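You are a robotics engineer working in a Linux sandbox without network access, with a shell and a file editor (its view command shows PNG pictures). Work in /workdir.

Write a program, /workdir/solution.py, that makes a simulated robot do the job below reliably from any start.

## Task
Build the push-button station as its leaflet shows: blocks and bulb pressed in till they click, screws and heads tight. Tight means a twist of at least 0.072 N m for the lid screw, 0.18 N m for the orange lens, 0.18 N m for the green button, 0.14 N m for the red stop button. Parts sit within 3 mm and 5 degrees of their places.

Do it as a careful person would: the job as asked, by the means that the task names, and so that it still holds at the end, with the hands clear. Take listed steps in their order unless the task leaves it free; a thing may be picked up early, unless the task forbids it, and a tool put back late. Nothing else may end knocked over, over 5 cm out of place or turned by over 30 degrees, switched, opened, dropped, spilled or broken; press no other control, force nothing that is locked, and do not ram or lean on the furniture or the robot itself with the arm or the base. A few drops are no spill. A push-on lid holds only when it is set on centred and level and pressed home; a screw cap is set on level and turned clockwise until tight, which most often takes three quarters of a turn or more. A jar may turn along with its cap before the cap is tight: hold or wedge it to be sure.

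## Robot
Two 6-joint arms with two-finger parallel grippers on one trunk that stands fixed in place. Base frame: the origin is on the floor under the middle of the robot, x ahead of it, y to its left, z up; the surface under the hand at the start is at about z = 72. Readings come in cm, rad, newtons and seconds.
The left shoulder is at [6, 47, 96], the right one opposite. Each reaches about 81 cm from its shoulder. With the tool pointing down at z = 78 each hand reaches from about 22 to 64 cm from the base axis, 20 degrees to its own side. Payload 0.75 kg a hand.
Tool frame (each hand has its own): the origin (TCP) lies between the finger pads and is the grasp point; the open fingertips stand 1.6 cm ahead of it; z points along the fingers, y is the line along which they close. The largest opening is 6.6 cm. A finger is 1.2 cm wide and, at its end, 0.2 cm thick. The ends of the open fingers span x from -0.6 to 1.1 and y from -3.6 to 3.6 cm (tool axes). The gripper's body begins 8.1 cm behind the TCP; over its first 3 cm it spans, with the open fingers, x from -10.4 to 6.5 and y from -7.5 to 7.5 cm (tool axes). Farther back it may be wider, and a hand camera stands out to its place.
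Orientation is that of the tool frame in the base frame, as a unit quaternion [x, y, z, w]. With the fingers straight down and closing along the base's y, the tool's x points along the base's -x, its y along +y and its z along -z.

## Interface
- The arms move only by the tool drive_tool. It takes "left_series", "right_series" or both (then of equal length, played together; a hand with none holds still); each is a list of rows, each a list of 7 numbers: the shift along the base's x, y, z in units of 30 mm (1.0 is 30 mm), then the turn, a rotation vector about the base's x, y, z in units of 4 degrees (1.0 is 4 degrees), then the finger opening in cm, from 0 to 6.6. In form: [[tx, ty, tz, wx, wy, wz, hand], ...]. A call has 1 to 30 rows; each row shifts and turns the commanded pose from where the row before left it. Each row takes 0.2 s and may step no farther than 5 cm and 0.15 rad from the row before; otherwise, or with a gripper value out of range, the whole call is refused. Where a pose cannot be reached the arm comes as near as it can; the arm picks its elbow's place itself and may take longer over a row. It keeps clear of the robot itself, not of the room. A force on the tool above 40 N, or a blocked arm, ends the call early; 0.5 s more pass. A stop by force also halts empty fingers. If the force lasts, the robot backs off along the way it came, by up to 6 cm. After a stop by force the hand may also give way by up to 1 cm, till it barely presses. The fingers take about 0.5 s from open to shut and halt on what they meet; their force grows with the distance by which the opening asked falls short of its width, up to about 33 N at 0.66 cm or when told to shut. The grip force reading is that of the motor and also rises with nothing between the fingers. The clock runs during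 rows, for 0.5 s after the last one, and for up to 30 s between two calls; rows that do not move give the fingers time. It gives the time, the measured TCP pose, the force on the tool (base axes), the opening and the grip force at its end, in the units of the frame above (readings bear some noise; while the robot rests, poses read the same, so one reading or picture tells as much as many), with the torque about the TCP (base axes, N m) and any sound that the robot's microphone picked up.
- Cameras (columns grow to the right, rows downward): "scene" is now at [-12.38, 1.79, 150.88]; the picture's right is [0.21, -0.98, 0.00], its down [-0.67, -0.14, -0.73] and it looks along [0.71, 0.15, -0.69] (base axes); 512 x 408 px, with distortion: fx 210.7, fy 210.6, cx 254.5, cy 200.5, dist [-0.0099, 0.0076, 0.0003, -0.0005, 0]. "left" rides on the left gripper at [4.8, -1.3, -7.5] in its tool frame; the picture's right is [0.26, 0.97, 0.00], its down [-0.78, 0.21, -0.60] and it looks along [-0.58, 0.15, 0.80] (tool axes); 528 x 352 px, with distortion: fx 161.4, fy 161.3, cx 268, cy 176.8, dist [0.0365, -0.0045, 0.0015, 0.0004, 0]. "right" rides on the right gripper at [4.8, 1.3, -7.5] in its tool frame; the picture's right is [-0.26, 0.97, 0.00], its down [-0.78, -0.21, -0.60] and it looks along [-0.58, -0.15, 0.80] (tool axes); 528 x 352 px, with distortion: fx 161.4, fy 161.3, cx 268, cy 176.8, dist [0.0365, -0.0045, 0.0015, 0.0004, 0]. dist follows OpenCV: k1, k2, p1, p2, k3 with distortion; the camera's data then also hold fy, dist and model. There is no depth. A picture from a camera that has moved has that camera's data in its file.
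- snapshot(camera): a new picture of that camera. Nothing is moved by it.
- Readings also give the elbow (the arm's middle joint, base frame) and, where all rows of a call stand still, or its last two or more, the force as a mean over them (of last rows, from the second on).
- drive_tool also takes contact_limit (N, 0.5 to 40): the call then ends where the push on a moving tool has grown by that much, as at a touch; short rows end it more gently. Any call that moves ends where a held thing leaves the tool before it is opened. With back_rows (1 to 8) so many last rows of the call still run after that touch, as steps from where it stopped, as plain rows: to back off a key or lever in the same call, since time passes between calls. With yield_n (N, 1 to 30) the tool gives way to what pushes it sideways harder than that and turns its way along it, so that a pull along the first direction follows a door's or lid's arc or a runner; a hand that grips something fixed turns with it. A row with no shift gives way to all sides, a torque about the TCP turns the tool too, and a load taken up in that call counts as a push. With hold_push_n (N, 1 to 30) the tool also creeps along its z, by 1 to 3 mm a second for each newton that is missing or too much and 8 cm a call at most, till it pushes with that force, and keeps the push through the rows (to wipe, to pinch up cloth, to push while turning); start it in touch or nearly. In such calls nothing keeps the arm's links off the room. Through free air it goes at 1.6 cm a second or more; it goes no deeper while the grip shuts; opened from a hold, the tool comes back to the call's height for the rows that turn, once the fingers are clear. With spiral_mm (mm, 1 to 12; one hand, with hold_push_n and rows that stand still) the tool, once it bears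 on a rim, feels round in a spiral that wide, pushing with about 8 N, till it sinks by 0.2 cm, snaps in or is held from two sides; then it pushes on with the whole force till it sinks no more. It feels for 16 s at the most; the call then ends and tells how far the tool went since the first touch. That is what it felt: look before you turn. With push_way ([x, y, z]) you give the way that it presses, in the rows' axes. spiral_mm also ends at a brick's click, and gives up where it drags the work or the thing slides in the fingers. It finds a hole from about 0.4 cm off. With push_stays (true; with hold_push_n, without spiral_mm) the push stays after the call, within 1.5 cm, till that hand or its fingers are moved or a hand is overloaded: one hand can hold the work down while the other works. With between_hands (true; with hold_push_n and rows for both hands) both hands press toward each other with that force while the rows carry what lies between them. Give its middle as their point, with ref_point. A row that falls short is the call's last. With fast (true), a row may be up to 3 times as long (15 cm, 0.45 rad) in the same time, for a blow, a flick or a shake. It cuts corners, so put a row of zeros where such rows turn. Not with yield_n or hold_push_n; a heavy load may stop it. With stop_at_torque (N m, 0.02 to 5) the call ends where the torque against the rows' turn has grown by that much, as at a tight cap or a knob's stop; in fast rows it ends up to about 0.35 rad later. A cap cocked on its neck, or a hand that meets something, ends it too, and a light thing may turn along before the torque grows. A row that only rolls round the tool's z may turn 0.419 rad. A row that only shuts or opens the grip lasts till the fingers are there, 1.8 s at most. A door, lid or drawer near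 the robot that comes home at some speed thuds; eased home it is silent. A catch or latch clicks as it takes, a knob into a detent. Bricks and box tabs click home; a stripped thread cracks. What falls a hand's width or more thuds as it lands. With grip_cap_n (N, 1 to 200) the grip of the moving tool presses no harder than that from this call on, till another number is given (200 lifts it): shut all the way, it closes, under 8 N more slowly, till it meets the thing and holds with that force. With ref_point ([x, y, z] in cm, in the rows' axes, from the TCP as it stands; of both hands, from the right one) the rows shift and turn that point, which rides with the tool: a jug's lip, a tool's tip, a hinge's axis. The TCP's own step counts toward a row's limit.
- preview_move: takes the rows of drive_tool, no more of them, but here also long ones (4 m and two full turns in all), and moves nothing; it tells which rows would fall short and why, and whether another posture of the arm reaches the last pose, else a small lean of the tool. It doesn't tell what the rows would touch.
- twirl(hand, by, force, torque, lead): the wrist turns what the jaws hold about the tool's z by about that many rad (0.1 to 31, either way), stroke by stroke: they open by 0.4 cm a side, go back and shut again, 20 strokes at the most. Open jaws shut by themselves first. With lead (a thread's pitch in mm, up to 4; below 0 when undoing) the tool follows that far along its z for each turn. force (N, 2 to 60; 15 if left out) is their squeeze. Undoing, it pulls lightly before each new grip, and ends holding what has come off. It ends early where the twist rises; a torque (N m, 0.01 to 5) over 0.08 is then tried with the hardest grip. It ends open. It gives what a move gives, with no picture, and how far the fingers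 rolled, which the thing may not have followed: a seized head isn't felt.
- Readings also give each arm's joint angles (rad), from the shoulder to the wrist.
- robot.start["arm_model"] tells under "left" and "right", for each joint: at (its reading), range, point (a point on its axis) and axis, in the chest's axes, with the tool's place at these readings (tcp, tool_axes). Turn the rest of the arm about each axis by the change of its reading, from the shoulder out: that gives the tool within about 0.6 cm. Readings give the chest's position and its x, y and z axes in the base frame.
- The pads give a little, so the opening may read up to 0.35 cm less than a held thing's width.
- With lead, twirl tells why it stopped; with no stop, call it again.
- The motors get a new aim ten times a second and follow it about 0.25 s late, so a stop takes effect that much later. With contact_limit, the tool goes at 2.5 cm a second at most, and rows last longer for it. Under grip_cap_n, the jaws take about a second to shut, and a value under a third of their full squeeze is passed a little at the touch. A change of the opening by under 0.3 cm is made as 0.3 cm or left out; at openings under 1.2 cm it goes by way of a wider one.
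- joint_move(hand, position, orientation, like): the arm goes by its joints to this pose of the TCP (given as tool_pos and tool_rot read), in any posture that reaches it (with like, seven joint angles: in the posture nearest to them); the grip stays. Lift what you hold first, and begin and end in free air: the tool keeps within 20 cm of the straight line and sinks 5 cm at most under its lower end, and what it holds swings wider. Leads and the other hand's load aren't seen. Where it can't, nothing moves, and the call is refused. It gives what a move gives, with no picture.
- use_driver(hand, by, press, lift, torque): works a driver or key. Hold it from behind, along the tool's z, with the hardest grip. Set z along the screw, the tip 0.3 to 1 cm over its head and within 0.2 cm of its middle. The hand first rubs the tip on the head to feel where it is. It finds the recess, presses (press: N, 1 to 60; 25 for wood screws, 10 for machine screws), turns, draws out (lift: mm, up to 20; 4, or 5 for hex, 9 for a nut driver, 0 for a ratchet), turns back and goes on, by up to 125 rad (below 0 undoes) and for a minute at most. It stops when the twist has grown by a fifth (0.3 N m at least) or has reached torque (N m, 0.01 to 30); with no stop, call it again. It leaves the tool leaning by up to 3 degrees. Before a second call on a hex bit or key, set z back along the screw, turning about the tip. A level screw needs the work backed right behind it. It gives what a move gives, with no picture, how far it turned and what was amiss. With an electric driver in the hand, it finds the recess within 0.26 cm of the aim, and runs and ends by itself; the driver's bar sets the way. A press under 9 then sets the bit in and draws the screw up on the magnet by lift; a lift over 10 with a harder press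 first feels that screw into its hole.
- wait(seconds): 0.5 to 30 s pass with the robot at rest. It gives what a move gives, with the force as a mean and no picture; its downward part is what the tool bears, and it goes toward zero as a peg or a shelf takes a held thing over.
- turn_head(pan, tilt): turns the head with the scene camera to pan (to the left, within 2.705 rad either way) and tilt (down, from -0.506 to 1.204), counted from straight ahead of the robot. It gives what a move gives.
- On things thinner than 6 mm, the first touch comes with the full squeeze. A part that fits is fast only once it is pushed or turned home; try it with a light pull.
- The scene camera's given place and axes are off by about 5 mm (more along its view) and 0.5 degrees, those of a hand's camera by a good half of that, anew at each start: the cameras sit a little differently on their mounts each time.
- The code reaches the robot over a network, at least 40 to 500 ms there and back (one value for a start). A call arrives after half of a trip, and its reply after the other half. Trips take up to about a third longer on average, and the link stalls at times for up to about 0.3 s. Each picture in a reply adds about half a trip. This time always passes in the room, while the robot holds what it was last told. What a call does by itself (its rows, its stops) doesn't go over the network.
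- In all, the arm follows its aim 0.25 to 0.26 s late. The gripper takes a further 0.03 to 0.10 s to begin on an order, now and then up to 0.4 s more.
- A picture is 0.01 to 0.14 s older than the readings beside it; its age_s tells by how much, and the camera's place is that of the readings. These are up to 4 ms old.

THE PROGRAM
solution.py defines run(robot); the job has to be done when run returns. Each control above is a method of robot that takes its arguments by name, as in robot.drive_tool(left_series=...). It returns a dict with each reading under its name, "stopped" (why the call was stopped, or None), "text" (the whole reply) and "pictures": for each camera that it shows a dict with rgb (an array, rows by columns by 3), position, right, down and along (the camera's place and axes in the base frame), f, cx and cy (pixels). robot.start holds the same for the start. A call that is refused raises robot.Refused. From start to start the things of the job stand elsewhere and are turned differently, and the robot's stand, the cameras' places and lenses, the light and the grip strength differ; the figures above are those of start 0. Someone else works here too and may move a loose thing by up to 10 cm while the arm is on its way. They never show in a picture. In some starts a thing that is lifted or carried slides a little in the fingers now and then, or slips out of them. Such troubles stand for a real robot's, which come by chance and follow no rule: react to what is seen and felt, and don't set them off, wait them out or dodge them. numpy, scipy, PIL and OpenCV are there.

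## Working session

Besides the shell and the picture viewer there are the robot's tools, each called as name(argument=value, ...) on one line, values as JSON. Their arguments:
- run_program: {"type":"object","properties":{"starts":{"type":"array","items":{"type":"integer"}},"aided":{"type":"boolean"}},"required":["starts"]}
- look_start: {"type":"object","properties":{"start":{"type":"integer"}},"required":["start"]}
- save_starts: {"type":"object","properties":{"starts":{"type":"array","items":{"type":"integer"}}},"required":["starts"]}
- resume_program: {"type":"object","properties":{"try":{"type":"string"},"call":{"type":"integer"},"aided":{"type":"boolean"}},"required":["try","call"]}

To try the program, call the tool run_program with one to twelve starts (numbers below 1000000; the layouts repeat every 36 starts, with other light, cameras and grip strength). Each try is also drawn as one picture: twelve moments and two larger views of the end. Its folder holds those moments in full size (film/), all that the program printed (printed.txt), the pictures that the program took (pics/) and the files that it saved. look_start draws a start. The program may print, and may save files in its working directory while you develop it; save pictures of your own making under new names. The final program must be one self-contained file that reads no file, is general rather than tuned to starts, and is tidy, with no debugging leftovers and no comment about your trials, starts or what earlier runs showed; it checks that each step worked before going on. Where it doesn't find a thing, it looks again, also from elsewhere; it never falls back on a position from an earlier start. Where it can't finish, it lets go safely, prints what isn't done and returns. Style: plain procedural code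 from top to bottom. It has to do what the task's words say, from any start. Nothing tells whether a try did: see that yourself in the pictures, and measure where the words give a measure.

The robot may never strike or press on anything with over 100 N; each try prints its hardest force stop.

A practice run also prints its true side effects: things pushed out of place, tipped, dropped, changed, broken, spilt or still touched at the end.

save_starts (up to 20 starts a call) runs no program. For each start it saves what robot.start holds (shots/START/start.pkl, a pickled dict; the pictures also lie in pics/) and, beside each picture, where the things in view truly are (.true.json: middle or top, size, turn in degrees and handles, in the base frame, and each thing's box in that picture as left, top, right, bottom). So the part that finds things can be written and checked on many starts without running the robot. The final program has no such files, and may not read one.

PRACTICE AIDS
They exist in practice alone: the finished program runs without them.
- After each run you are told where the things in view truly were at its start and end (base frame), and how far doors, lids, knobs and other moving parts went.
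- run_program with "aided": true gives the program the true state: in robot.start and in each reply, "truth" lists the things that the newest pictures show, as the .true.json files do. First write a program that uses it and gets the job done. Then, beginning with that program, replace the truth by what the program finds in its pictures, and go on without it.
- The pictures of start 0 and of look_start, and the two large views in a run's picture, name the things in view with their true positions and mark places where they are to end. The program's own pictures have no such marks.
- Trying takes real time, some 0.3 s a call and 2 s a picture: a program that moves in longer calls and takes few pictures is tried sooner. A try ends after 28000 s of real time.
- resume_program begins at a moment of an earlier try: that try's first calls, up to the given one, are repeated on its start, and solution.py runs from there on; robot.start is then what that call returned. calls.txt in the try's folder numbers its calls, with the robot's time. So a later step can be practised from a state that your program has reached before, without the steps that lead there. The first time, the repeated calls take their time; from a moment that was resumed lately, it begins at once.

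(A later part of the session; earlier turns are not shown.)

```bash
cd /workdir && cat src/00_head.py src/10_geometry.py src/25_kit.py src/27_parts.py src/40_arm.py
```

```text
"""Builds the push-button station: blocks, bulb, lid, screws, legend plates and heads, in the leaflet's order."""

from itertools import product
from math import acos, atan2, cos, hypot, pi, radians, sin

import cv2
import numpy as np
from scipy.spatial import ConvexHull
from scipy.spatial.transform import Rotation
# ---------------------------------------------------------------- poses and arm geometry

X, Y, Z = np.eye(3)
DOWN = np.diag([-1.0, 1.0, -1.0])
SIDE = {"left": 1.0, "right": -1.0}
UPPER_ARM, FOREARM, HAND = np.array([5.955, 0.0, 30.0]), 30.0, 19.975
JOINT_LOW = np.array([-3.054, -1.815, 0.035, -3.054, -1.832, -3.054])
JOINT_HIGH = np.array([3.054, 1.2217, 3.106, 3.054, 2.199, 3.054])


def unit(v):
    return np.asarray(v, float) / (np.linalg.norm(v, axis=-1, keepdims=True) + 1e-12)


def rot_x(a):
    return np.array([[1, 0, 0], [0, cos(a), -sin(a)], [0, sin(a), cos(a)]])


def rot_y(a):
    return np.array([[cos(a), 0, sin(a)], [0, 1, 0], [-sin(a), 0, cos(a)]])


def rot_z(a):
    return np.array([[cos(a), -sin(a), 0], [sin(a), cos(a), 0], [0, 0, 1]])


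def rot(vector):
    return cv2.Rodrigues(np.asarray(vector, float))[0]


def rot_vector(R):
    return Rotation.from_matrix(R).as_rotvec()


def pose(R=np.eye(3), p=(0, 0, 0)):
    T = np.eye(4)
    T[:3, :3], T[:3, 3] = R, p
    return T


def shift(p):
    return pose(p=p)


def standing(x, y, z, yaw=0.0):
    return pose(rot_z(yaw), (x, y, z))


def yaw_of(T):
    return atan2(T[1, 0], T[0, 0])


def levelled(T, z):
    return standing(*T[:2, 3], z, yaw_of(T))


def inverse(T):
    return pose(T[:3, :3].T, -T[:3, :3].T @ T[:3, 3])


def apply(T, points):
    """Points moved by a pose, or by each of a stack of poses."""
    return np.asarray(points, float) @ np.swapaxes(T[..., :3, :3], -1, -2) + (T[:3, 3] if T.ndim == 2 else T[:, None, :3, 3])


def nudge(T, step):
    """T shifted by step[:3] and turned about its own origin by step[3:]."""
    return pose(rot(step[3:]) @ T[:3, :3], T[:3, 3] + step[:3])


def difference(A, B):
    """The step that nudges B onto A."""
    return np.r_[A[:3, 3] - B[:3, 3], rot_vector(A[:3, :3] @ B[:3, :3].T)]


def shoulder(hand):
    return np.array([6.0, 47.0 * SIDE[hand], 96.0])


def arm_chain(hand, q):
    """The tool pose, and the axis and a point of each joint."""
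    way = -SIDE[hand]
    waist = rot_z(way * q[0])
    elbow = shoulder(hand) + waist @ rot_y(q[1]) @ UPPER_ARM
    forearm = waist @ rot_y(q[1] + q[2]) @ rot_z(way * q[3])
    wrist = elbow + FOREARM * forearm[:, 2]
    tool = forearm @ rot_y(q[4]) @ rot_z(way * q[5])
    axes = [way * Z, waist[:, 1], waist[:, 1], way * forearm[:, 2], forearm[:, 1], way * tool[:, 2]]
    points = [shoulder(hand), shoulder(hand), elbow, wrist, wrist, wrist]
    return pose(tool, wrist + HAND * tool[:, 2]), np.array(axes), np.array(points)


def forward(hand, q):
    return arm_chain(hand, q)[0]


def jacobian(hand, q):
    T, axes, points = arm_chain(hand, q)
    return np.vstack([np.cross(axes, T[:3, 3] - points).T, axes.T])


def joints_for(hand, T):
    """Joint angles (elbow up, wrist bent down) for one or many tool poses; beyond reach the arm is straight."""
    way, upper, bend = -SIDE[hand], hypot(UPPER_ARM[0], UPPER_ARM[2]), atan2(UPPER_ARM[0], UPPER_ARM[2])
    x, y, z = np.moveaxis(T[..., :3, 3] - HAND * T[..., :3, 2] - shoulder(hand), -1, 0)
    fold = np.arccos(np.clip((x * x + y * y + z * z - upper ** 2 - FOREARM ** 2) / (2 * upper * FOREARM), -1, 1))
    heading = np.arctan2(y, x)
    lean = np.arctan2(np.hypot(x, y), z) - np.arctan2(FOREARM * np.sin(fold), upper + FOREARM * np.cos(fold))
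    cos_h, sin_h, cos_p, sin_p = (f(a)[..., None] for a in (heading, lean + fold) for f in (np.cos, np.sin))
    outward = cos_h * T[..., 0, :3] + sin_h * T[..., 1, :3]
    under = cos_p * outward - sin_p * T[..., 2, :3]
    aside = cos_h * T[..., 1, :3] - sin_h * T[..., 0, :3]
    along = sin_p * outward + cos_p * T[..., 2, :3]
    return np.stack([way * heading, lean - bend, fold + bend, way * np.arctan2(aside[..., 2], under[..., 2]),
                     np.arccos(along[..., 2].clip(-1, 1)), way * np.arctan2(along[..., 1], -along[..., 0])], axis=-1)
# ---------------------------------------------------------------- the kit and the gripper (cm)
# Each part has its origin in the middle of its foot, z up and x away from the robot, as it sits in the station.

TABLE, BOARD_TOP = 72.0, 72.9
PITCH, SCREW_SPAN, SEAT_FLOOR, CASE_TOP, LID_TOP, COLLAR_TOP, TOWER_TOP = 4.6, 7.8, 1.1, 3.46, 2.88, 3.86, 3.28
RING, SHANK, SCREW_LENGTH = 0.18, 3.62, 3.98


def block_shape(*extras):
    outline = [(-1.89, 0), (1.89, 0), (1.89, 2.14), (0.89, 2.14), (0.89, TOWER_TOP), (-0.89, TOWER_TOP),
               (-0.89, 2.14), (-1.89, 2.14)]
    return join(moved(prism(outline, (-0.89, 0.89)), pose(rot_x(pi / 2))),
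                filler((-1.89, 1.89), (-0.89, 0.89), (0, 2.14)), filler((-0.89, 0.89), (-0.89, 0.89), (2, TOWER_TOP)),
                *extras)


def case_shape():
    shapes = [box((-5.44, 5.44), (-11.44, 11.44), (0, 0.63), 0.5), filler((-1, 1), (8.8, 10.6), (0.8, 3)),
              filler((-2.3, 2.3), (-6.7, 6.7), (0, 1.45)), prism(rectangle((-2.9, 2.9), (-8.8, 8.8)), (0.63, CASE_TOP), 0.5)]
    for side in (1, -1):
        shapes += [filler((2.3 * side, 2.9 * side), (-6.7, 6.7), (0, 3.85)),
                   filler((-2.9, 2.9), (6.7 * side, 8.8 * side), (0, CASE_TOP)),
                   filler((-2, 2), (6.4 * side, 6.7 * side), (3.2, 3.85)),
                   marking(circle(0, SCREW_SPAN * side, 0.28, 10), CASE_TOP)]
    for y in (-PITCH, 0, PITCH):
        shapes += [marking(rectangle((-a, a), (y - b, y + b)), 1.53, 0.4) for a, b in ((1.92, 0.95), (2.17, 1.19))]
    return join(*shapes)


def lid_shape():
    collar = join(lathe([(1.09, LID_TOP), (1.09, COLLAR_TOP)], (0,), 24, 0.3), marking(circle(0, 0, 0.76), COLLAR_TOP))
    return join(box((-2.9, 2.9), (-8.8, 8.8), (0, LID_TOP), 0.5),
                *[moved(collar, shift(y * Y)) for y in (-PITCH, 0, PITCH)],
                *[marking(circle(0, y, 0.29, 10), LID_TOP) for y in (-SCREW_SPAN, SCREW_SPAN)])


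def plate_shape():
    rim, bore = circle(0, 0, 1.56, 40), circle(0, 0, 1.13, 40)
    ring = [hull([(*line[k - j], z) for line in (rim, bore) for j in (0, 2, 4) for z in (0, RING)]) for k in range(0, 40, 4)]
    return join(box((-2.89, -1.76), (-1.53, 1.53), (0, 0.84), 0.2), filler((-1.76, -1.2), (-1.53, 1.53), (0, 0.14)), *ring,
                marking(rim[-15:] + rim[:16], RING, closed=False), marking(bore, RING),
                *[marking([(-1.2, 1.05 * side), (-1.2, 1.53 * side), (-1.76, 1.53 * side)], 0.14, 0.2, False)
                  for side in (1, -1)])


def fingers(gap):
    return join(*[moved(FINGER, np.diag([1.0, side, 1, 1]) @ shift(gap / 2 * Y)) for side in (1, -1)])


BOARD = join(marking(rectangle((-16.4, 16.4), (-36.88, 36.88)), 0, 1.0), filler((-16.5, 16.5), (-37, 37), (-0.9, -0.01)),
             box((-0.48, 2.5), (-23, -15), (0, 2.38), 0.5))
CASE, LID, PLATE = case_shape(), lid_shape(), plate_shape()
RIBS = join(*[marking([(-2.7, y + aside), (-1.4, y + aside)], LID_TOP + 0.05, closed=False)
              for y in (-PITCH, 0, PITCH) for aside in (-1.72, 1.72)])
SWITCH_BLOCK = block_shape(box((-0.29, 0.29), (-0.29, 0.29), (TOWER_TOP, 3.78)))
LAMP_BLOCK = block_shape(marking(circle(0, 0, 0.49, 16), TOWER_TOP))
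BULB = join(lathe([(0.6, 1.05), (0.59, 2.13), (0.36, 2.56)], (0, 2), 24), lathe([(0.44, 0), (0.44, 1.05)], (), 24))
SCREW = join(lathe([(0.42, SHANK), (0.42, 3.9), (0.35, SCREW_LENGTH)], (), 24), lathe([(0.23, 0), (0.23, SHANK)], (), 16))
LENS = join(lathe([(1.46, 1.18), (1.43, 2.04), (0.9, 2.55), (0.3, 2.7)], (0,)), lathe([(1.48, 0), (1.48, 1.18)]))
GREEN_BUTTON = join(lathe([(1.5, 1.12), (1.5, 1.45)], (0,)), lathe([(1.1, 1.45), (1.1, 1.84)], (1,)),
                    lathe([(1.5, 0), (1.5, 1.12)]))
STOP_BUTTON = join(lathe([(1.48, 1.53), (1.88, 1.74), (1.88, 2.46), (1.3, 2.8), (0.3, 2.88)], (0,)),
                   lathe([(1.48, 0), (1.48, 1.53)]))
SCREWDRIVER = join(lathe([(0.68, 10.2), (1.12, 10.5), (1.32, 11.0), (1.26, 12.72)], (3,), 24, 0.3),
                   lathe([(1.65, 18.9), (1.6, 19.65), (1.2, 20.2), (0.5, 20.4)], (0,), 24, 0.3),
                   lathe([(1.26, 12.72), (1.55, 14.3), (1.62, 15.5), (1.65, 18.9)], (), 24, 0.5),
                   lathe([(0.05, 0), (0.2, 0.35), (0.21, 1.45)], (), 12), lathe([(0.25, 1.45), (0.25, 10.2)], (), 12, 0.4))

SCREW_HOLES = np.array([(1, -16.8, 3), (1, -21.2, 3)])
BULB_HOLDER = filler((-7.5, -4.5), (15.7, 18.7), (0, 0.8))
LABEL = filler((-16.3, -14.8), (-5.8, 5.8), (-0.2, 0.1))
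LEAFLET = moved(marking(rectangle((0, 30), (-21, 21)), 0, 1.0), pose(rot_y(radians(-60)), 0.5 * Z))
EASEL = join(*[filler((x - 0.5, 19), (-21.5, 21.5), (0, min(1.75 * x + 5, 27))) for x in np.arange(0, 15, 2.5)])
DECK = filler((-20, 19), (-62, 62), (TABLE, 83.4))
DRIVER_BAY = filler((4, 30), (-55, -12), (0, 1))
FIXTURES = join(BOARD, BULB_HOLDER, LABEL)

PAD_X, FINGER_TIP = 0.32, 1.6
FINGER_LINES = [((0.81, 0, 1.6), (-0.17, 0, 1.6)), ((-0.17, -0.01, 1.6), (-2.52, 0.646, -4.986)),
                ((0.825, 0.227, 1.587), (1.828, 2.365, -3.386)), ((0.214, 0.206, -0.224), (0.984, 0.622, -4.282)),
                ((-1.643, 0.729, -5.591), (1.649, 0.757, -5.576))]
FINGER = join({"edges": np.vstack([edge_rows(a, b, X, -X, 1, 0.12) for a, b in FINGER_LINES]), "solids": []},
              hull([(0.9, -0.06, 1.66), (-0.27, -0.06, 1.66), (0.9, 0.28, 1.66), (-0.27, 0.28, 1.66), (2.15, 0.5, -4),
                    (1.95, 2.55, -3.7), (-2.75, 0.62, -5.4), (-2.5, 2.7, -5.4), (-1.9, 2.5, -3.6), (2, 0.65, -5.6)]),
              hull([(x, y, z) for x, z in ((1.9, -3.7), (2.8, -4.6), (2.85, -5.4), (2.2, -7.5), (-2.2, -7.5), (-2.6, -5.4))
                    for y in (0.55, 2.8)]))
RAIL = filler((-2, 1.5), (-8, 8), (-9, -6.7))
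MOUNT = {"left": pose(rot_z(radians(75.16)) @ rot_x(radians(-36.62)), (4.93, -1.35, -7.43)),
         "right": pose(rot_z(radians(104.84)) @ rot_x(radians(-36.64)), (4.86, 1.16, -7.48))}
# ---------------------------------------------------------------- the parts

def kind(shape, tinted, rests, turns, entry, proud, grips, steady=2, bites=(0.5, 0.28)):
    """A kind of part.

    tinted: how many of its solids carry its colour. rests: the sides that it can rest on, each as its own upward
    direction; it may be put down on the first steady ones. turns: in how many turns it looks the same.
    entry: how high over its place it meets the rim. proud: how high it may stand before it is pressed or screwed home.
    grips: for each the middle, the closing axis, the width and a cost. bites: how far the fingertips reach past that middle.
    """
    corners = np.vstack([corners for corners, _ in shape["solids"]])
    middle = (corners.min(0) + corners.max(0)) / 2
    return {"shape": shape, "paint": [(solid[0], k < tinted) for k, solid in enumerate(shape["solids"])],
            "rests": unit(rests), "steady": steady, "turns": turns, "entry": entry, "proud": proud, "grips": grips,
            "corners": corners, "middle": middle, "radius": np.linalg.norm(corners - middle, axis=1).max(),
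            "bites": bites, "creep": 0.11, "lying height": 0.55 * np.ptp(corners, axis=0).min()}


def block_kind(shape, height):
    grips = [((0, 0, 2.95), X, 1.78, 0), ((0, 0, 2.3), Y, 1.78, 0), ((0, 0, 1.2), Y, 1.78, 0.2), ((0, 0, 1.2), X, 3.78, 0.2),
             ((1.75, 0, 1.07), Z, 2.14, 0.8), ((1.55, 0, 1.07), Z, 2.14, 0.7), ((0, 0, height / 2), Z, height, 0.5)]
    for side in (1, -1):
        diagonals = [((1.89, 0, 0), (-1.89, 0, 2.14)), ((1.89, 0, 0), (-0.89, 0, TOWER_TOP)), ((1.89, 0.89, 1.2), (-1.89, -0.89, 1.2))]
        grips += [((a + b) / 2, unit(a - b), np.linalg.norm(a - b) - 0.1, 3) for a, b in np.multiply(diagonals, (side, 1, 1))]
    return {**kind(shape, 2, [Z, Y, X], 2, 0.43, 0.24, grips), "margin": 0.2}


def head_kind(shape, tinted, height, width, lean):
    head = kind(shape, tinted, [Z, X + lean * Z, -Z], ROUND, 0.8, 0.45, [((0, 0, height), Y, width, 0)])
    head["paint"].append((np.c_[circle(0, 0, 1.05, 12), np.zeros(12)], True))
    return head


ROUND = 24
LAMP, SWITCH = block_kind(LAMP_BLOCK, TOWER_TOP), block_kind(SWITCH_BLOCK, 3.78)
PILOT_BULB = kind(BULB, 1, [X, Z], ROUND, 0.85, 0.66, [((0, 0, 1.75), Y, 1.18, 0)], 1)
COVER = kind(LID, 1, [Z], 1, 0.39, 0.05, [((0, 0, 3.6), axis, 2.18, 0) for axis in (X, Y)])
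LID_SCREW = kind(SCREW, 2, [X + 0.055 * Z], ROUND, SHANK, 0.8, [((0, 0, 3.8), Y, 0.86, 0), ((0.18, 0, 3.62), Y, 0.86, 1)])
LEGEND = kind(PLATE, 12, [Z, X, -Z - 0.2 * X], 1, 0.98, 0.1,
              [((-2.33, 0, 0.7), Y, 3.06, 0), ((-2.33, 0, 0.2), Y, 3.06, 0.2)]
              + [((-2.33, y, 0.8), X, 1.13, 0.5 + abs(y)) for y in (-1, 0, 1)])
GREY_LEGEND = {**LEGEND, "paint": LEGEND["paint"] + [(np.c_[rectangle((-2.7, -1.95), (-1.4, 1.4)), [0.85] * 4], False)]}
FACE = CASE_TOP + LID_TOP

KIT = {
    "white lamp block": {**LAMP, "colour": "white", "place": (0, PITCH, SEAT_FLOOR)},
    "green switch block": {**SWITCH, "colour": "green", "place": (0, 0, SEAT_FLOOR)},
    "red switch block": {**SWITCH, "colour": "red", "place": (0, -PITCH, SEAT_FLOOR)},
    "bulb": {**PILOT_BULB, "colour": "cream", "place": (0, PITCH, SEAT_FLOOR + TOWER_TOP - 0.85)},
    "lid": {**COVER, "colour": "yellow", "place": (0, 0, CASE_TOP)},
    "right screw": {**LID_SCREW, "colour": "steel", "place": (0, -SCREW_SPAN, FACE - SHANK)},
    "left screw": {**LID_SCREW, "colour": "steel", "place": (0, SCREW_SPAN, FACE - SHANK)},
    "black plate": {**GREY_LEGEND, "colour": "black", "place": (0, 0, FACE)},
    "white plate": {**GREY_LEGEND, "colour": "white", "place": (0, PITCH, FACE)},
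    "red plate": {**LEGEND, "colour": "red", "place": (0, -PITCH, FACE)},
    "green button": {**head_kind(GREEN_BUTTON, 2, 0.9, 3.0, 0), "colour": "green", "place": (0, 0, FACE + RING)},
    "orange lens": {**head_kind(LENS, 1, 1.2, 2.96, 0), "colour": "orange", "place": (0, PITCH, FACE + RING)},
    "red stop button": {**head_kind(STOP_BUTTON, 1, 2.1, 3.76, 0.23), "colour": "red", "place": (0, -PITCH, FACE + RING)},
}
DRIVER = kind(SCREWDRIVER, 2, [X + 0.059 * Z], ROUND, 0.3, 0, [((0, 0, 17), Y, 3.27, 0)], bites=(1.2,))
PARTS = {**KIT, "screwdriver": {**DRIVER, "colour": "red", "creep": 0.25}}
SCREWS, PLATES = ["right screw", "left screw"], ["black plate", "white plate", "red plate"]
USUAL_SPOTS = {"right screw": SCREW_HOLES, "left screw": SCREW_HOLES, "screwdriver": [(9, -24.5, 1.2)]}
SNAPS = ["white lamp block", "green switch block", "red switch block", "bulb"]

# For what is screwed in: the twist that is asked for, the height of the fingertips over the foot, and the width there.
HEADS = {"green button": (0.18, 0.95, 3.0), "orange lens": (0.18, 1.0, 2.96), "red stop button": (0.14, 1.85, 3.76)}
THREADS = {**HEADS, **dict.fromkeys(SCREWS, (0.072, 3.72, 0.86))}

STATION = {"shape": join(CASE, *[moved(part["shape"], shift(part["place"])) for part in KIT.values()]),
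           "bites": (0.5, 0.28), "grips": [((0, y, 2.6), X, 5.8, 0) for y in (-7, 7)]}
# ---------------------------------------------------------------- the arms: readings, errors and fine motion
# An arm's "errors" are the shift (3) and tilt (2) of its base, its joint offsets (6) and its camera's offset (6).

ERROR_SPREAD = np.r_[0.5, 0.5, 0.4, np.radians([0.5, 0.5, 0.8, 0.7, 0.7, 3, 3, 3]), 0.3, 0.3, 0.5, np.radians([0.3] * 3)]
FRICTION = np.array([5.2, 12, 7, 2, 3, 5]) / 1000
SAG = np.array([0, 0.40, 0.52, 0.8, 1.0, 0]) / 1000
STIFFNESS = np.array([43, 250, 227, 78, 60, 10.4])


class Setback(Exception):
    """A step did not work and has to be begun again."""


def new_arm(hand):
    return {"hand": hand, "errors": np.zeros(17), "play": np.zeros(6), "opening": 6.6, "aim": None, "synced": False,
            "holds": None, "in hand": None, "as gripped": None, "shunned": []}


def base_of(hand, errors):
    return shift(shoulder(hand) + errors[:3]) @ pose(rot([*errors[3:5], 0])) @ shift(-shoulder(hand))


def tool_at(hand, errors, q):
    return base_of(hand, errors) @ forward(hand, q + errors[5:11])


def camera_at(hand, errors, q):
    return tool_at(hand, errors, q) @ nudge(MOUNT[hand], errors[11:17])


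def tool_pose(arm, q=None):
    """Where the tool truly is at the joint readings q, or now."""
    return tool_at(arm["hand"], arm["errors"], arm["q"] if q is None else q)


def readings_for(arm, T):
    """The joint readings at which the tool truly is at T."""
    return joints_for(arm["hand"], inverse(base_of(arm["hand"], arm["errors"])) @ T) - arm["errors"][5:11]


def blend(hand, angles, T):
    """Joint angles from two noisy readings of them: the angles themselves and a tool pose."""
    trust = 1 / np.r_[[0.012] * 3, [0.0008] * 3]
    rows = np.vstack([jacobian(hand, angles) * trust[:, None], np.eye(6) / 0.0005])
    return angles + np.linalg.lstsq(rows, np.r_[difference(T, forward(hand, angles)) * trust, np.zeros(6)], rcond=None)[0]


def take_readings(cell, reply):
    for hand, arm in cell["arms"].items():
        T = pose(Rotation.from_quat(reply[hand + "_tool_rot"]).as_matrix(), reply[hand + "_tool_pos"])
        arm["q"] = blend(hand, np.array(reply[hand + "_joint angles"])[[0, 1, 3, 4, 5, 6]], T)
        arm["gap"] = reply[hand + "_finger_gap"]
        arm["force"] = np.array(reply.get(hand + "_mean force", reply[hand + "_wrist_force"]), float)
        arm["moment"] = np.array(reply[hand + "_moment"], float)
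    cell["clicks"] += sum("snap" in line or "click" in line for line in reply["text"].split("\n") if line.startswith("heard"))


def rows_between(hand, start, end):
    """Rows that follow the straight line between two sets of joint angles."""
    roll_only = np.abs(end - start)[:5].max() < 1e-6
    count = 1
    while True:
        poses = [forward(hand, start + (end - start) * k / count) for k in range(count + 1)]
        steps = np.array([difference(b, a) for a, b in zip(poses, poses[1:])])
        excess = max(np.linalg.norm(steps[:, :3], axis=1).max() / 4.0,
                     np.linalg.norm(steps[:, 3:], axis=1).max() / (0.4 if roll_only else 0.145))
        if excess <= 1:
            return np.c_[steps[:, :3] / 3, np.degrees(steps[:, 3:]) / 4].tolist()
        count = max(count + 1, int(count * excess))


def drive(cell, arm, aims, opening=None, **limits):
    """Sends the motors through the joint aims. Returns why the arm stopped early, or None."""
    hand, rows = arm["hand"], []
    if opening is not None:
        arm["opening"] = float(np.clip(opening, 0, 6.6))
    for aim in aims:
        rows += [row + [arm["opening"]] for row in rows_between(hand, arm["aim"], aim)]
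        arm["aim"] = aim
    for first in range(0, len(rows), 30):
        reply = cell["robot"].drive_tool(**{hand + "_series": rows[first:first + 30]}, **limits)
        take_readings(cell, reply)
        stop = reply["stopped"] or ("out of reach" if "out of reach" in reply["text"] else None)
        if stop:
            arm["aim"], arm["synced"] = arm["q"].copy(), False
            return stop
    return None


def sag(hand, q):
    """What has to be added to joint aims to bear the arm's own weight."""
    T, axes, points = arm_chain(hand, q)
    return SAG * (axes * np.cross(apply(T, (0.6, 0, -10.5)) - points, Z)).sum(1)


def synchronise(cell, arm):
    """In free air: gives the motors an aim that is known exactly, where the arm is. A straight wrist is bent."""
    aim = arm["q"] + sag(arm["hand"], arm["q"])
    if aim[4] < 0.12:
        aim = np.r_[aim[:3] - 0.15 * Y, 0, 0.4, 0]
    T = forward(arm["hand"], aim)
    try:
        reply = cell["robot"].joint_move(hand=arm["hand"], position=T[:3, 3].tolist(), like=np.insert(aim, 2, 0).tolist(),
                                         orientation=Rotation.from_matrix(T[:3, :3]).as_quat().tolist())
    except cell["robot"].Refused:
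        arm["aim"] = arm["q"].copy() if arm["aim"] is None else arm["aim"]
        return
    take_readings(cell, reply)
    arm["aim"], arm["synced"] = aim, not reply["stopped"]


def send(cell, arm, aims, opening=None):
    stop = drive(cell, arm, aims, opening)
    if stop:
        raise Setback(f"the {arm['hand']} arm stopped: {stop}")


def aims_along(arm, path, push):
    """The joint aims that take an arm through a path of joint readings, against its weight and its friction, as it pushes."""
    aims = []
    for before, q in zip([arm["q"], *path], path):
        arm["play"] = np.clip(arm["play"] + (q - before) / FRICTION, -1, 1)
        aims.append(q + sag(arm["hand"], q) + FRICTION * arm["play"] + bearing(arm, push, q))
    return aims


def follow(cell, arm, path, opening=None, push=np.zeros(3)):
    send(cell, arm, aims_along(arm, path, push), opening)


def glide(cell, arm, T):
    """Takes the tool to T along a straight line, to within some millimetres."""
    start = tool_pose(arm)
    step = difference(T, start)
    count = int(np.linalg.norm(step[:3]) / 1.5 + np.linalg.norm(step[3:]) / 0.14) + 1
    follow(cell, arm, [readings_for(arm, nudge(start, step * (k + 1) / count)) for k in range(count)])


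def shift_command(cell, arm, ways, opening=None):
    """Shifts the commanded pose by each of the ways, all counted from where it is now."""
    command = forward(arm["hand"], arm["aim"])
    send(cell, arm, [joints_for(arm["hand"], shift(way) @ command) for way in ways], opening)


def relax(cell, arm):
    """Takes the strain off the arm, so that it does not spring aside as the fingers open."""
    send(cell, arm, [arm["q"] + sag(arm["hand"], arm["q"])] * 2)
    arm["play"] = np.zeros(6)


def set_fingers(cell, arm, opening, rows=2):
    send(cell, arm, [arm["aim"]] * rows, opening)


def align(cell, arm, T, point, tolerance, up=Z):
    """In free air: comes down onto T again and again, till a point of the tool is over its place.

    Friction and the coarse steps of the motors spoil small corrections. So each try comes the same way,
    from above and from one side, with the same commanded orientation. Returns by how much the point is off.
    """
    hand, q = arm["hand"], readings_for(arm, T)
    aside = unit(np.cross(Z, T[:3, 3] - shoulder(hand)))
    rates = np.linalg.solve(jacobian(hand, q), np.c_[np.r_[-up, 0, 0, 0], np.r_[-aside, 0, 0, 0]])
    side = 1 if rates[0, 0] * rates[0, 1] >= 0 else -1
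    play = (rates @ (1.5, 0.7 * side) / FRICTION).clip(-1, 1)
    command = forward(hand, q + sag(hand, q) + FRICTION * play)
    ways = [2.0 * up, 2.2 * up + 0.8 * side * aside, 2.2 * up + 0.8 * side * aside] + [k * up for k in (2.0, 1.2, 0.7, 0.3, 0)]
    for tries in range(10):
        send(cell, arm, [joints_for(hand, shift(way) @ command) for way in ways])
        arm["play"] = play
        miss = apply(tool_pose(arm), point) - apply(T, point)
        if np.linalg.norm(miss - (miss @ up) * up) < tolerance * (1 + tries / 8) and -0.15 < miss @ up < 0.3:
            break
        if miss @ up > 0.3 and arm["force"] @ up > 14:
            raise Setback(f"the {hand} hand has met something on its way down")
        command = shift(-miss * max(1 - 0.2 * tries, 0.5)) @ command
    return miss


def bears(arm):
    return arm["force"][2] > 4


def lower(cell, arm, point, goal, up=Z, give=0.45, gently=False):
    """Comes down till a point of the tool is level with the goal, or till it bears on something.

    Returns how high above the goal it has stayed.
    """
    height, lost = (apply(tool_pose(arm), point) - goal) @ up, 0
    for _ in range(25):
        if height < 0.06 or lost > give or (gently and bears(arm)):
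            break
        step = np.clip(0.7 * height, 0.14, 0.2 if gently else 0.25 if lost > 0.15 else 0.45)
        shift_command(cell, arm, [-step * up])
        before, height = height, (apply(tool_pose(arm), point) - goal) @ up
        lost = max(0, lost + step - 1.3 * (before - height))
    return height


def bearing(arm, force, q=None):
    """What has to be added to the joint aims for the tool to exert a force (N), at the joint readings q or now."""
    return jacobian(arm["hand"], arm["q"] if q is None else q)[:3].T @ force / 100 / STIFFNESS


def photograph(cell, arm):
    hand = arm["hand"]
    view = view_of(cell["robot"].snapshot(camera=hand)["pictures"][hand])
    view.update(hand=hand, gap=arm["gap"], q=blend(hand, arm["q"], view["camera"] @ inverse(MOUNT[hand])))
    return place_view(view, arm["errors"])


def place_view(view, errors):
    """Puts a hand's picture, and the fingers in it, where they truly were."""
    view["tool"] = tool_at(view["hand"], errors, view["q"])
    view["camera"] = camera_at(view["hand"], errors, view["q"])
    view["solids"] = moved(join(fingers(view["gap"]), RAIL), view["tool"])["solids"]
    return view
```

```bash
cd /workdir && cat src/45_room.py src/70_planning.py src/80_handling.py
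```

```text
# ---------------------------------------------------------------- what stands in the way
# A relief is a map of the highest thing over each spot of the bench.

MAP_CORNER, MAP_STEP, MAP_SIZE = np.array([10.0, -70.0]), 0.2, (450, 700)
BODY_POINTS = np.array([(x, y, -8.1) for x in np.linspace(-10.4, 6.5, 7) for y in np.linspace(-7.5, 7.5, 6)]
                       + list(product((-10.4, 6.5), (-7.5, 0, 7.5), [-11.1])) + list(product((-5, 5), (-4, 4), [-20])))

RAIL_AND_CAMERAS = np.array([*product((-2.3, 2.3), np.linspace(-7.8, 7.8, 6), (-6.7, -11.1)),
                             *product(np.linspace(-10.6, 6.5, 7), (-2.5, 2.5), (-7.6, -11.1))])


def finger_points(gap):
    return np.array([(x, side * (gap / 2 + y), 1.6 - back)
                     for back in (0, 0.3, 0.6, 1, 1.5, 2.1, 2.8, 3.6, 4.6, 6.2) for side in (1, -1)
                     for x in np.linspace(-0.17 - 0.36 * back, 0.81 + 0.28 * back, 3)
                     for y in (0.1 * back, min(0.22 + 0.43 * back, 2.8))])


def solids_of(cell, name):
    shape, T = {"board": FIXTURES, "case": CASE, "leaflet": EASEL}.get(name) or PARTS[name]["shape"], cell["poses"][name]
    back = inverse(T)
    return [(apply(T, corners), planes @ back) for corners, planes in shape["solids"]]


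def solids_about(cell, without=()):
    """The solids of the robot's deck and of everything that is known to stand on the bench."""
    return [solid for name in cell["poses"] if name not in without for solid in solids_of(cell, name)] + DECK["solids"]


def station_shape(cell):
    return join(CASE, *[moved(PARTS[name]["shape"], T) for name, T in cell["fitted"].items()])


def move_station(cell, T):
    """Notes a new pose of the case, and with it of all that is fitted to it."""
    case = levelled(T, BOARD_TOP)
    cell["poses"].update({name: case @ place for name, place in cell["fitted"].items()}, case=case)


def raised(heights, solids):
    """A relief with some more solids on it."""
    added = np.full(MAP_SIZE, TABLE, np.float32)
    for corners, _ in sorted(solids, key=lambda solid: solid[0][:, 2].max()):
        outline = cv2.convexHull(((corners[:, 1::-1] - MAP_CORNER[::-1]) / MAP_STEP * 16).astype(np.int32))
        cv2.fillConvexPoly(added, outline, corners[:, 2].max(), shift=4)
    return np.maximum(heights, added)


def relief(cell, without=()):
    """The relief as it is ("fine") and with a margin ("wide")."""
    fine = raised(TABLE, solids_about(cell, without))
    return {"fine": fine, "wide": cv2.dilate(fine, cv2.getStructuringElement(cv2.MORPH_ELLIPSE, (17, 17)))}


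def height_at(heights, points):
    cells = np.rint((points[..., :2] - MAP_CORNER) / MAP_STEP).astype(int)
    return heights[cells[..., 0].clip(0, MAP_SIZE[0] - 1), cells[..., 1].clip(0, MAP_SIZE[1] - 1)]


def clearance(heights, T, points):
    """How high above a relief the lowest of some points is, for one pose of them or for many."""
    placed = apply(T, points)
    return (placed[..., 2] - height_at(heights, placed)).min(-1)


def travel(cell, arm, T, opening=None):
    """Takes the tool to T by its joints, lifting it and what it holds over all that lies on the way."""
    if not arm["synced"]:
        synchronise(cell, arm)
    start, end = arm["q"], readings_for(arm, T)
    path = np.linspace(start, end, int((np.abs(end - start) / (0.06, 0.06, 0.1, 0.14, 0.12, 0.14)).max()) + 2)
    cloud = [finger_points(arm["gap"]), BODY_POINTS] + ([] if opening is None else [finger_points(opening)])
    if arm["holds"]:
        cloud.append(apply(arm["in hand"], PARTS[arm["holds"]]["shape"]["edges"][::4, :3]))
    room, tools = relief(cell)["wide"], np.array([tool_pose(arm, q) for q in path])
    lifts = np.pad((1.5 - clearance(room, tools, np.vstack(cloud))).clip(0, 15), 1)
    lifts = np.max([lifts[:-2], lifts[1:-1], lifts[2:]], axis=0)
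    lifts = np.minimum(np.maximum.accumulate(lifts), np.maximum.accumulate(lifts[::-1])[::-1])
    path[:, 1] -= lifts / np.linalg.norm((tools[:, :3, 3] - shoulder(arm["hand"]))[:, :2], axis=1)
    follow(cell, arm, [*path, end], opening)
# ---------------------------------------------------------------- planning grips and regrips

def grips_of(part):
    """Every way to hold a part: the tool's poses in the part's frame, the widths gripped and the costs."""
    grips = []
    for middle, axis, width, cost in part["grips"]:
        points = np.array([finger_points(width + 0.15), finger_points(width + 0.8)])
        for turn, flip, bite in product(np.radians(range(0, 360, 10)), (1, -1), part["bites"]):
            along = rot(turn * axis) @ (unit(np.cross(Y, axis)) if abs(axis[2]) > 1e-6 else -Z)
            R = np.c_[np.cross(flip * axis, along), flip * axis, along]
            G = pose(R, middle - R @ (PAD_X, 0, FINGER_TIP - bite))
            placed = apply(G, points)
            shut, ajar = np.min([(placed @ planes[:, :3].T + planes[:, 3]).max(2) for _, planes in part["shape"]["solids"]], (0, 2))
            if shut >= 0:
                grips.append((G, width, cost + 1.5 * (part["bites"][0] - bite) + 2 * (ajar < part.get("margin", -1))))
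    return [np.array(column) for column in zip(*grips)]


def rough_grips(part, T):
    """Grips from all round on a part that lies at T, each by the two spots that stand out farthest."""
    grips = []
    for axis in np.c_[circle(0, 0, 1, 36)[:18], np.zeros(18)] @ T[:3, :3]:
        spans = part["corners"] @ axis
        a, b = (part["corners"][np.abs(spans - end) < 0.1].mean(0) for end in (spans.min(), spans.max()))
        skew = np.linalg.norm(np.cross(unit(a - b), axis))
        grips += [((a + b) / 2 + aside * np.cross(axis, T[2, :3]), axis, np.ptp(spans), 3 * skew + abs(aside))
                  for aside in (-0.35, 0, 0.35)]
    return grips_of({**part, "grips": grips, "bites": (0.5, 0.25, 0.6 - part["lying height"])})


def alike(part, T):
    """The poses in which a part looks as it does at T, as far as they matter for gripping it."""
    turns = part["turns"]
    if turns == ROUND and abs(T[2, 2]) < 0.75:
        T, turns = T @ pose(rot_z(atan2(T[2, 1], T[2, 0]))), 2
    return [T @ pose(rot_z(2 * pi * k / turns)) for k in range(turns)]


def posture_cost(q):
    """High where the arm is near its limits or nearly straight in the elbow or the wrist."""
    usable = ((q > JOINT_LOW + 0.1) & (q < JOINT_HIGH - (0.1, 0.01, 0.1, 0.1, 0.1, 0.1))).all(-1)
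    usable &= (q[..., 2] > 0.5) & (np.abs(q[..., 3]) < 2) & (q[..., 4] > 0.22)
    return np.where(usable, 6 * (1.05 - q[..., 2]).clip(0) ** 2 + 3 * (0.75 - q[..., 4]).clip(0) ** 2
                    + 30 * (q[..., 1] - 1.18).clip(0) + 0.01 * q[..., 5] ** 2, np.inf)


def holding_costs(arm, room, poses, grips):
    """For each pose of a part and each grip, how awkward it is to take the part or to let it go.

    Poses in which the step has already met a setback count as more awkward.
    """
    tools, widths, _ = grips
    heights = np.einsum("pi,gij->pgj", poses[:, 2, :3], tools[:, :3, :3])
    costs = np.full(heights.shape[:2], np.inf)
    for width in np.unique(widths):
        p, g = np.nonzero((heights[..., 2] < -0.45) & (np.abs(heights[..., 1]) < 0.6) & (widths == width))
        T = poses[p] @ tools[g]
        cost = posture_cost(readings_for(arm, T)) + 0.4 * np.arccos(-T[:, 2, 2].clip(-1, 1)) ** 2 + 2 * T[:, 2, 1] ** 2
        p, g, T, cost = (column[np.isfinite(cost)] for column in (p, g, T, cost))
        tight = clearance(room["fine"], T, np.vstack([finger_points(width + 0.1), finger_points(width + 0.6)]))
        spread = clearance(room["fine"], T, finger_points(width + 1.5))
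        body, rail = (clearance(room["wide"], T, points) for points in (BODY_POINTS, RAIL_AND_CAMERAS))
        cost += 4 * (0.15 - tight).clip(0) + 0.3 * (spread < 0) + 0.7 * ((1 - body).clip(0, 1.5) ** 2 + (1.5 - rail).clip(0) ** 2)
        cost += sum(0.6 * (np.abs(T - shunned)[:, :3] < (0.3, 0.3, 0.3, 6)).all((1, 2)) for shunned in arm["shunned"])
        costs[p, g] = np.where((tight > 0) & (rail > -0.3), cost, np.inf)
    return costs


def free_spots(cell, room, radius):
    """Bare spots of the bench on which a part can be put down: one handy for each arm and two between them."""
    heights = raised(room["fine"], moved(join(DRIVER_BAY, *cell["lanes"]), cell["poses"]["board"])["solids"])
    points = np.dstack([*(np.indices(MAP_SIZE) * MAP_STEP + MAP_CORNER[:, None, None]), heights])
    levels = [np.uint8((np.abs(heights - level) < 0.05) & on_bench(cell, points)) for level in (BOARD_TOP, TABLE)]
    space = sum(cv2.distanceTransform(bare, cv2.DIST_L2, 5) for bare in levels) * MAP_STEP - 1.5 * levels[1]
    space, points = space[::5, ::5], points[::5, ::5]
    left, right = (np.linalg.norm((points - shoulder(hand))[..., :2], axis=-1) for hand in SIDE)
    cramped = 4 * (radius + 3.5 - space).clip(0) + 1000 * (space < radius + 0.7)
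    spots = []
    for cost in (np.abs(left - 44), np.abs(right - 44), 2 * np.maximum(left, right), 2 * np.maximum(left, right)):
        if cramped.min() < 1000:
            spots.append(points.reshape(-1, 3)[(cost + cramped + 0.05 * np.abs(points[..., 1])).argmin()])
            cramped = cramped + 1000 * (np.linalg.norm(points - spots[-1], axis=-1) < 5)
    return spots


def resting_places(cell, room, part):
    """Poses in which a part can be put down, each with its cost."""
    return [(resting(part, R, spot, spot[2]), 1.5 + 0.3 * k) for spot in free_spots(cell, room, part["radius"])
            for k, up in enumerate(part["rests"][:part["steady"]]) for R in turned_up(part, [up])]


def rough_move(cell, room, name):
    """A move that only gets a part away from where it lies in a corner or at the end of the arms' reach."""
    arms, T = list(cell["arms"].values()), alike(PARTS[name], cell["poses"][name])[0]
    grips = rough_grips(PARTS[name], T)
    costs = np.vstack([holding_costs(arm, room, T[None], grips) for arm in arms]) + grips[2]
    if not np.isfinite(costs.min()):
        raise Setback(f"there is no way to take the {name}")
    hand, hold = np.unravel_index(costs.argmin(), costs.shape)
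    return {"arm": arms[hand], "from": T, "to": None, "final": False, "grip": grips[0][hold], "width": grips[1][hold]}


def plan(cell, name, goals):
    """The first move of the easiest way to bring a part to one of the goal poses, with regrips where needed."""
    part, room = PARTS[name], relief(cell, [name])
    arms, grips = list(cell["arms"].values()), grips_of(part)
    for stops in ([], resting_places(cell, room, part)):
        places = [(cell["poses"][name], np.inf)] + [(T, 0) for T in goals] + stops
        owner, poses = map(np.array, zip(*[(k, T) for k, (place, _) in enumerate(places) for T in alike(part, place)]))
        final = (owner > 0) & (owner <= len(goals))
        costs = np.array([holding_costs(arm, room, poses, grips) for arm in arms]) * (1 + final[:, None])
        costs += 6 * (name in SCREWS) * np.outer(final, np.arccos(-grips[0][:, 2, 2].clip(-1, 1)) ** 2)
        tolls, remaining = np.array([toll for _, toll in places])[owner], np.where(final, 0, np.inf)
        for _ in range(4):
            leaving = costs + remaining[:, None]
            taking = costs + leaving.min(1, keepdims=True) + grips[2]
            best = np.minimum.reduceat(taking.min((0, 2)), np.searchsorted(owner, range(len(places))))
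            remaining = np.where(final, 0, best[owner] + tolls)
        if best[0] < 1.7:
            break
    if not np.isfinite(best[0]):
        return rough_move(cell, room, name)
    first = taking[:, owner == 0]
    hand, start, hold = np.unravel_index(first.argmin(), first.shape)
    end = leaving[hand, :, hold].argmin()
    return {"arm": arms[hand], "from": poses[start], "to": poses[end], "final": final[end], "grip": grips[0][hold],
            "width": grips[1][hold]}


def costs_as_held(cell, arm, poses):
    """How awkward it is to bring the held part to each of some poses, as it now sits in the hand."""
    grips = [np.array([inverse(arm["in hand"])]), np.array([arm["gap"]]), None]
    return holding_costs(arm, relief(cell), np.array(poses), grips)[:, 0]
# ---------------------------------------------------------------- picking up and putting down

TIPS, PADS = np.array([PAD_X, 0, FINGER_TIP]), np.array([PAD_X, 0, 0.4])


def opening_for(cell, name, T, width):
    """An opening at which the fingers, at T, stand well clear both of a part and of its neighbours."""
    room, extra = relief(cell, [name])["fine"], 0.6
    while extra < 1.9 and clearance(room, T, finger_points(width + 1.5 * extra + 0.4)) > 0:
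        extra += 0.2
    return width + extra


def grip(cell, arm):
    set_fingers(cell, arm, 0, 1)
    set_fingers(cell, arm, 0, 2)


def lift(cell, arm, height):
    shift_command(cell, arm, [k * Z for k in (0.5, *np.linspace(1.2, height, round(height)))])


def fit_in_hand(view, part, in_hand, others, pivot_sd):
    """Fits a part that is pinched between the fingers: it can slide along the pads and pivot between them."""
    tool, pads, creep = view["tool"], shift(TIPS - 0.3 * Z), part["creep"]
    spread = np.r_[creep * np.array([1, 0.64, 1]), np.radians([2, pivot_sd, 2])]

    def prior(T):
        return difference(inverse(tool) @ T @ inverse(in_hand) @ pads, pads) / spread

    T, found, length = fit([view], part["shape"], tool @ in_hand, prior, (14,) * (creep > 0.2) + (8, 4, 2, 2), others)
    return inverse(tool) @ T, found * length / (length + 20)


def steely(view):
    """A view in which steel stands out, by its share of blue, and the lid's holes do not."""
    red, _, blue = view["rgb"].astype(np.float32).transpose(2, 0, 1)
    return {**view, "tone": cv2.GaussianBlur(np.dstack([(blue - 0.5 * red).clip(0) + 10] * 3), (0, 0), 0.5)}


def fit_screw_point(view, in_hand):
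    """Fits the point of a held screw, which pivots easily about its head."""
    tool, head, fits = view["tool"], shift(3.8 * Z), []
    for angle in np.linspace(-0.3, 0.3, 11):
        start = nudge(in_hand @ head, np.r_[0, 0, 0, 0, angle, 0])

        def prior(T):
            return difference(inverse(tool) @ T @ head, start) / (0.01, 0.01, 0.01, 0.03, 0.06, 0.01)

        T, found, length = fit([view], detail(SCREW, 0, 1.2), tool @ start @ inverse(head), prior, (3, 2, 2))
        fits.append((inverse(tool) @ T, found * min(length / 13, 1)))
    return best_fit(fits)


def look_at_hand(cell, arm, guesses=()):
    """Measures how the held part sits between the fingers: about as it was gripped, or as in one of the guesses.

    Returns the picture, with the part as a solid in it, and whether the part was made out.
    """
    view, part, others = photograph(cell, arm), PARTS[arm["holds"]], solids_about(cell)
    creeps = (0, 0.35, 0.7) if arm["holds"] == "screwdriver" else (0,)
    starts = [T @ shift(k * Z) for T in (arm["as gripped"], *guesses) for k in creeps]
    in_hand, found = best_fit([fit_in_hand(view, part, T, others, 2 if arm["holds"] in HEADS else 6) for T in starts])
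    if found < 0.7 and arm["holds"] not in SCREWS:
        slides = [pose(rot_y(angle), TIPS + (x, 0, z)) @ shift(-TIPS) @ arm["as gripped"]
                  for x, z, angle in product((-0.4, 0, 0.4), (-0.3, 0.15, 0.6), (-0.5, 0, 0.5))]
        slid = best_fit([fit_in_hand(view, part, T, others, 6) for T in slides])
        if slid[1] > found + 0.1:
            in_hand, found = slid
            arm["as gripped"] = in_hand
    if arm["holds"] in SCREWS:
        pointed = fit_screw_point(steely(view), in_hand)
        in_hand, found = pointed if pointed[1] > 0.55 else (in_hand, found)
    elif arm["holds"] == "screwdriver":
        arm["as gripped"] = in_hand
    debug("hand", cell, view, part["shape"], view["tool"] @ in_hand, found, difference(in_hand @ inverse(arm["in hand"]) @ shift(TIPS), shift(TIPS)), arm["gap"])
    arm["in hand"] = in_hand
    view["solids"] = view["solids"] + moved(part["shape"], view["tool"] @ in_hand)["solids"]
    return view, found > 0.22 and arm["gap"] > 0.2


def pick(cell, name, move):
    """Takes a loose part from where it is seen at the last moment."""
    arm, part, width = move["arm"], PARTS[name], move["width"]
    T = move["from"] @ move["grip"]
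    make_way(cell, arm)
    travel(cell, arm, shift(4.5 * unit(Z - T[:3, 2])) @ T, 6.6)
    view, prior = photograph(cell, arm), near_pose(move["from"], (0.3, 0.3, 0.05), (0.7, 0.7, 4))
    seen, found, _ = fit([view], part["shape"], move["from"], prior, (6, 3, 2), solids_about(cell, [name]))
    debug("hover", cell, view, part["shape"], seen, found, difference(seen, move["from"]))
    if found < 0.22:
        raise Setback(f"the {name} is not where it was")
    if part["turns"] == ROUND:
        seen = seen @ pose(rot_z(-yaw_of(inverse(move["from"]) @ seen)))
    T = seen @ move["grip"]
    arm["opening"] = opening_for(cell, name, T, width)
    align(cell, arm, shift(0.6 * Z) @ T, TIPS, 0.1)
    lower(cell, arm, TIPS, apply(T, TIPS))
    grip(cell, arm)
    debug("grip", cell, arm["gap"], width, difference(tool_pose(arm), T))
    off = difference(inverse(T) @ tool_pose(arm), pose())
    arm["in hand"] = arm["as gripped"] = inverse(move["grip"] @ pose(rot_y(off[4]), off[:3] * (1, 0, 1)))
    arm["holds"] = name
    cell["poses"].pop(name)
    glide(cell, arm, shift(4 * Z) @ tool_pose(arm))
    if not (-0.45 < arm["gap"] - width < 0.3 and look_at_hand(cell, arm)[1]):
        raise Setback(f"the {name} was not gripped")


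def let_go(cell, arm):
    relax(cell, arm)
    name, T = arm["holds"], tool_pose(arm)
    cell["poses"][name], arm["holds"] = T @ arm["in hand"], None
    set_fingers(cell, arm, opening_for(cell, name, T, arm["gap"] + 0.1), 3)
    lift(cell, arm, 4)


def choose_turn(cell, arm, goal):
    """Of the turns in which the held part looks the same, goes by the handiest for a goal. Returns whether any will do."""
    count = PARTS[arm["holds"]]["turns"]
    turns = [pose(rot_z(2 * pi * k / count)) for k in range(count)]
    costs = costs_as_held(cell, arm, [goal @ turn for turn in turns]) + 0.3 * (np.arange(count) > 0)
    for key in ("in hand", "as gripped"):
        arm[key] = arm[key] @ inverse(turns[costs.argmin()])
    return np.isfinite(costs.min())


def carry(cell, arm, goal, height):
    """Brings the held part to a height above a goal, also if it slides on the way. Returns the picture from there."""
    for _ in range(4):
        if not choose_turn(cell, arm, shift(1.4 * Z) @ goal):
            break
        before = arm["in hand"]
        travel(cell, arm, shift(height * Z) @ goal @ inverse(before))
        view, held = look_at_hand(cell, arm)
        if held and np.linalg.norm(difference(arm["in hand"], before) * (1, 1, 1, 3, 3, 3)) < 0.5:
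            return view
    raise Setback(f"the {arm['holds']} has slid in the fingers")


def put_down(cell, arm, goal):
    carry(cell, arm, goal, 3)
    middle, T = apply(arm["in hand"], PARTS[arm["holds"]]["middle"]), goal @ inverse(arm["in hand"])
    align(cell, arm, shift(0.5 * Z) @ T, middle, 0.5)
    lower(cell, arm, middle, apply(T, middle) - 0.1 * Z)
    let_go(cell, arm)


def lay_aside(cell, arm):
    """Puts the held part on a free spot in whatever way the grip allows, feeling for the board."""
    room, part = relief(cell), PARTS[arm["holds"]]
    places, tolls = zip(*[(T, toll) for place, toll in resting_places(cell, room, part) for T in alike(part, place)])
    costs = costs_as_held(cell, arm, [shift(0.3 * Z) @ T for T in places]) + tolls
    if np.isfinite(costs.min()):
        T = places[costs.argmin()] @ inverse(arm["in hand"])
    else:
        spot = min(free_spots(cell, room, part["radius"]), key=lambda spot: np.linalg.norm(spot - shoulder(arm["hand"])))
        T = pointing(arm["hand"], spot, 10)
        T[2, 3] -= clearance(room["fine"], T, np.vstack([TIPS, apply(arm["in hand"], part["corners"])]))
    travel(cell, arm, shift(4 * Z) @ T)
    align(cell, arm, shift(2 * Z) @ T, TIPS, 0.5)
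    lower(cell, arm, TIPS, apply(T, TIPS) - Z)
    let_go(cell, arm)
```

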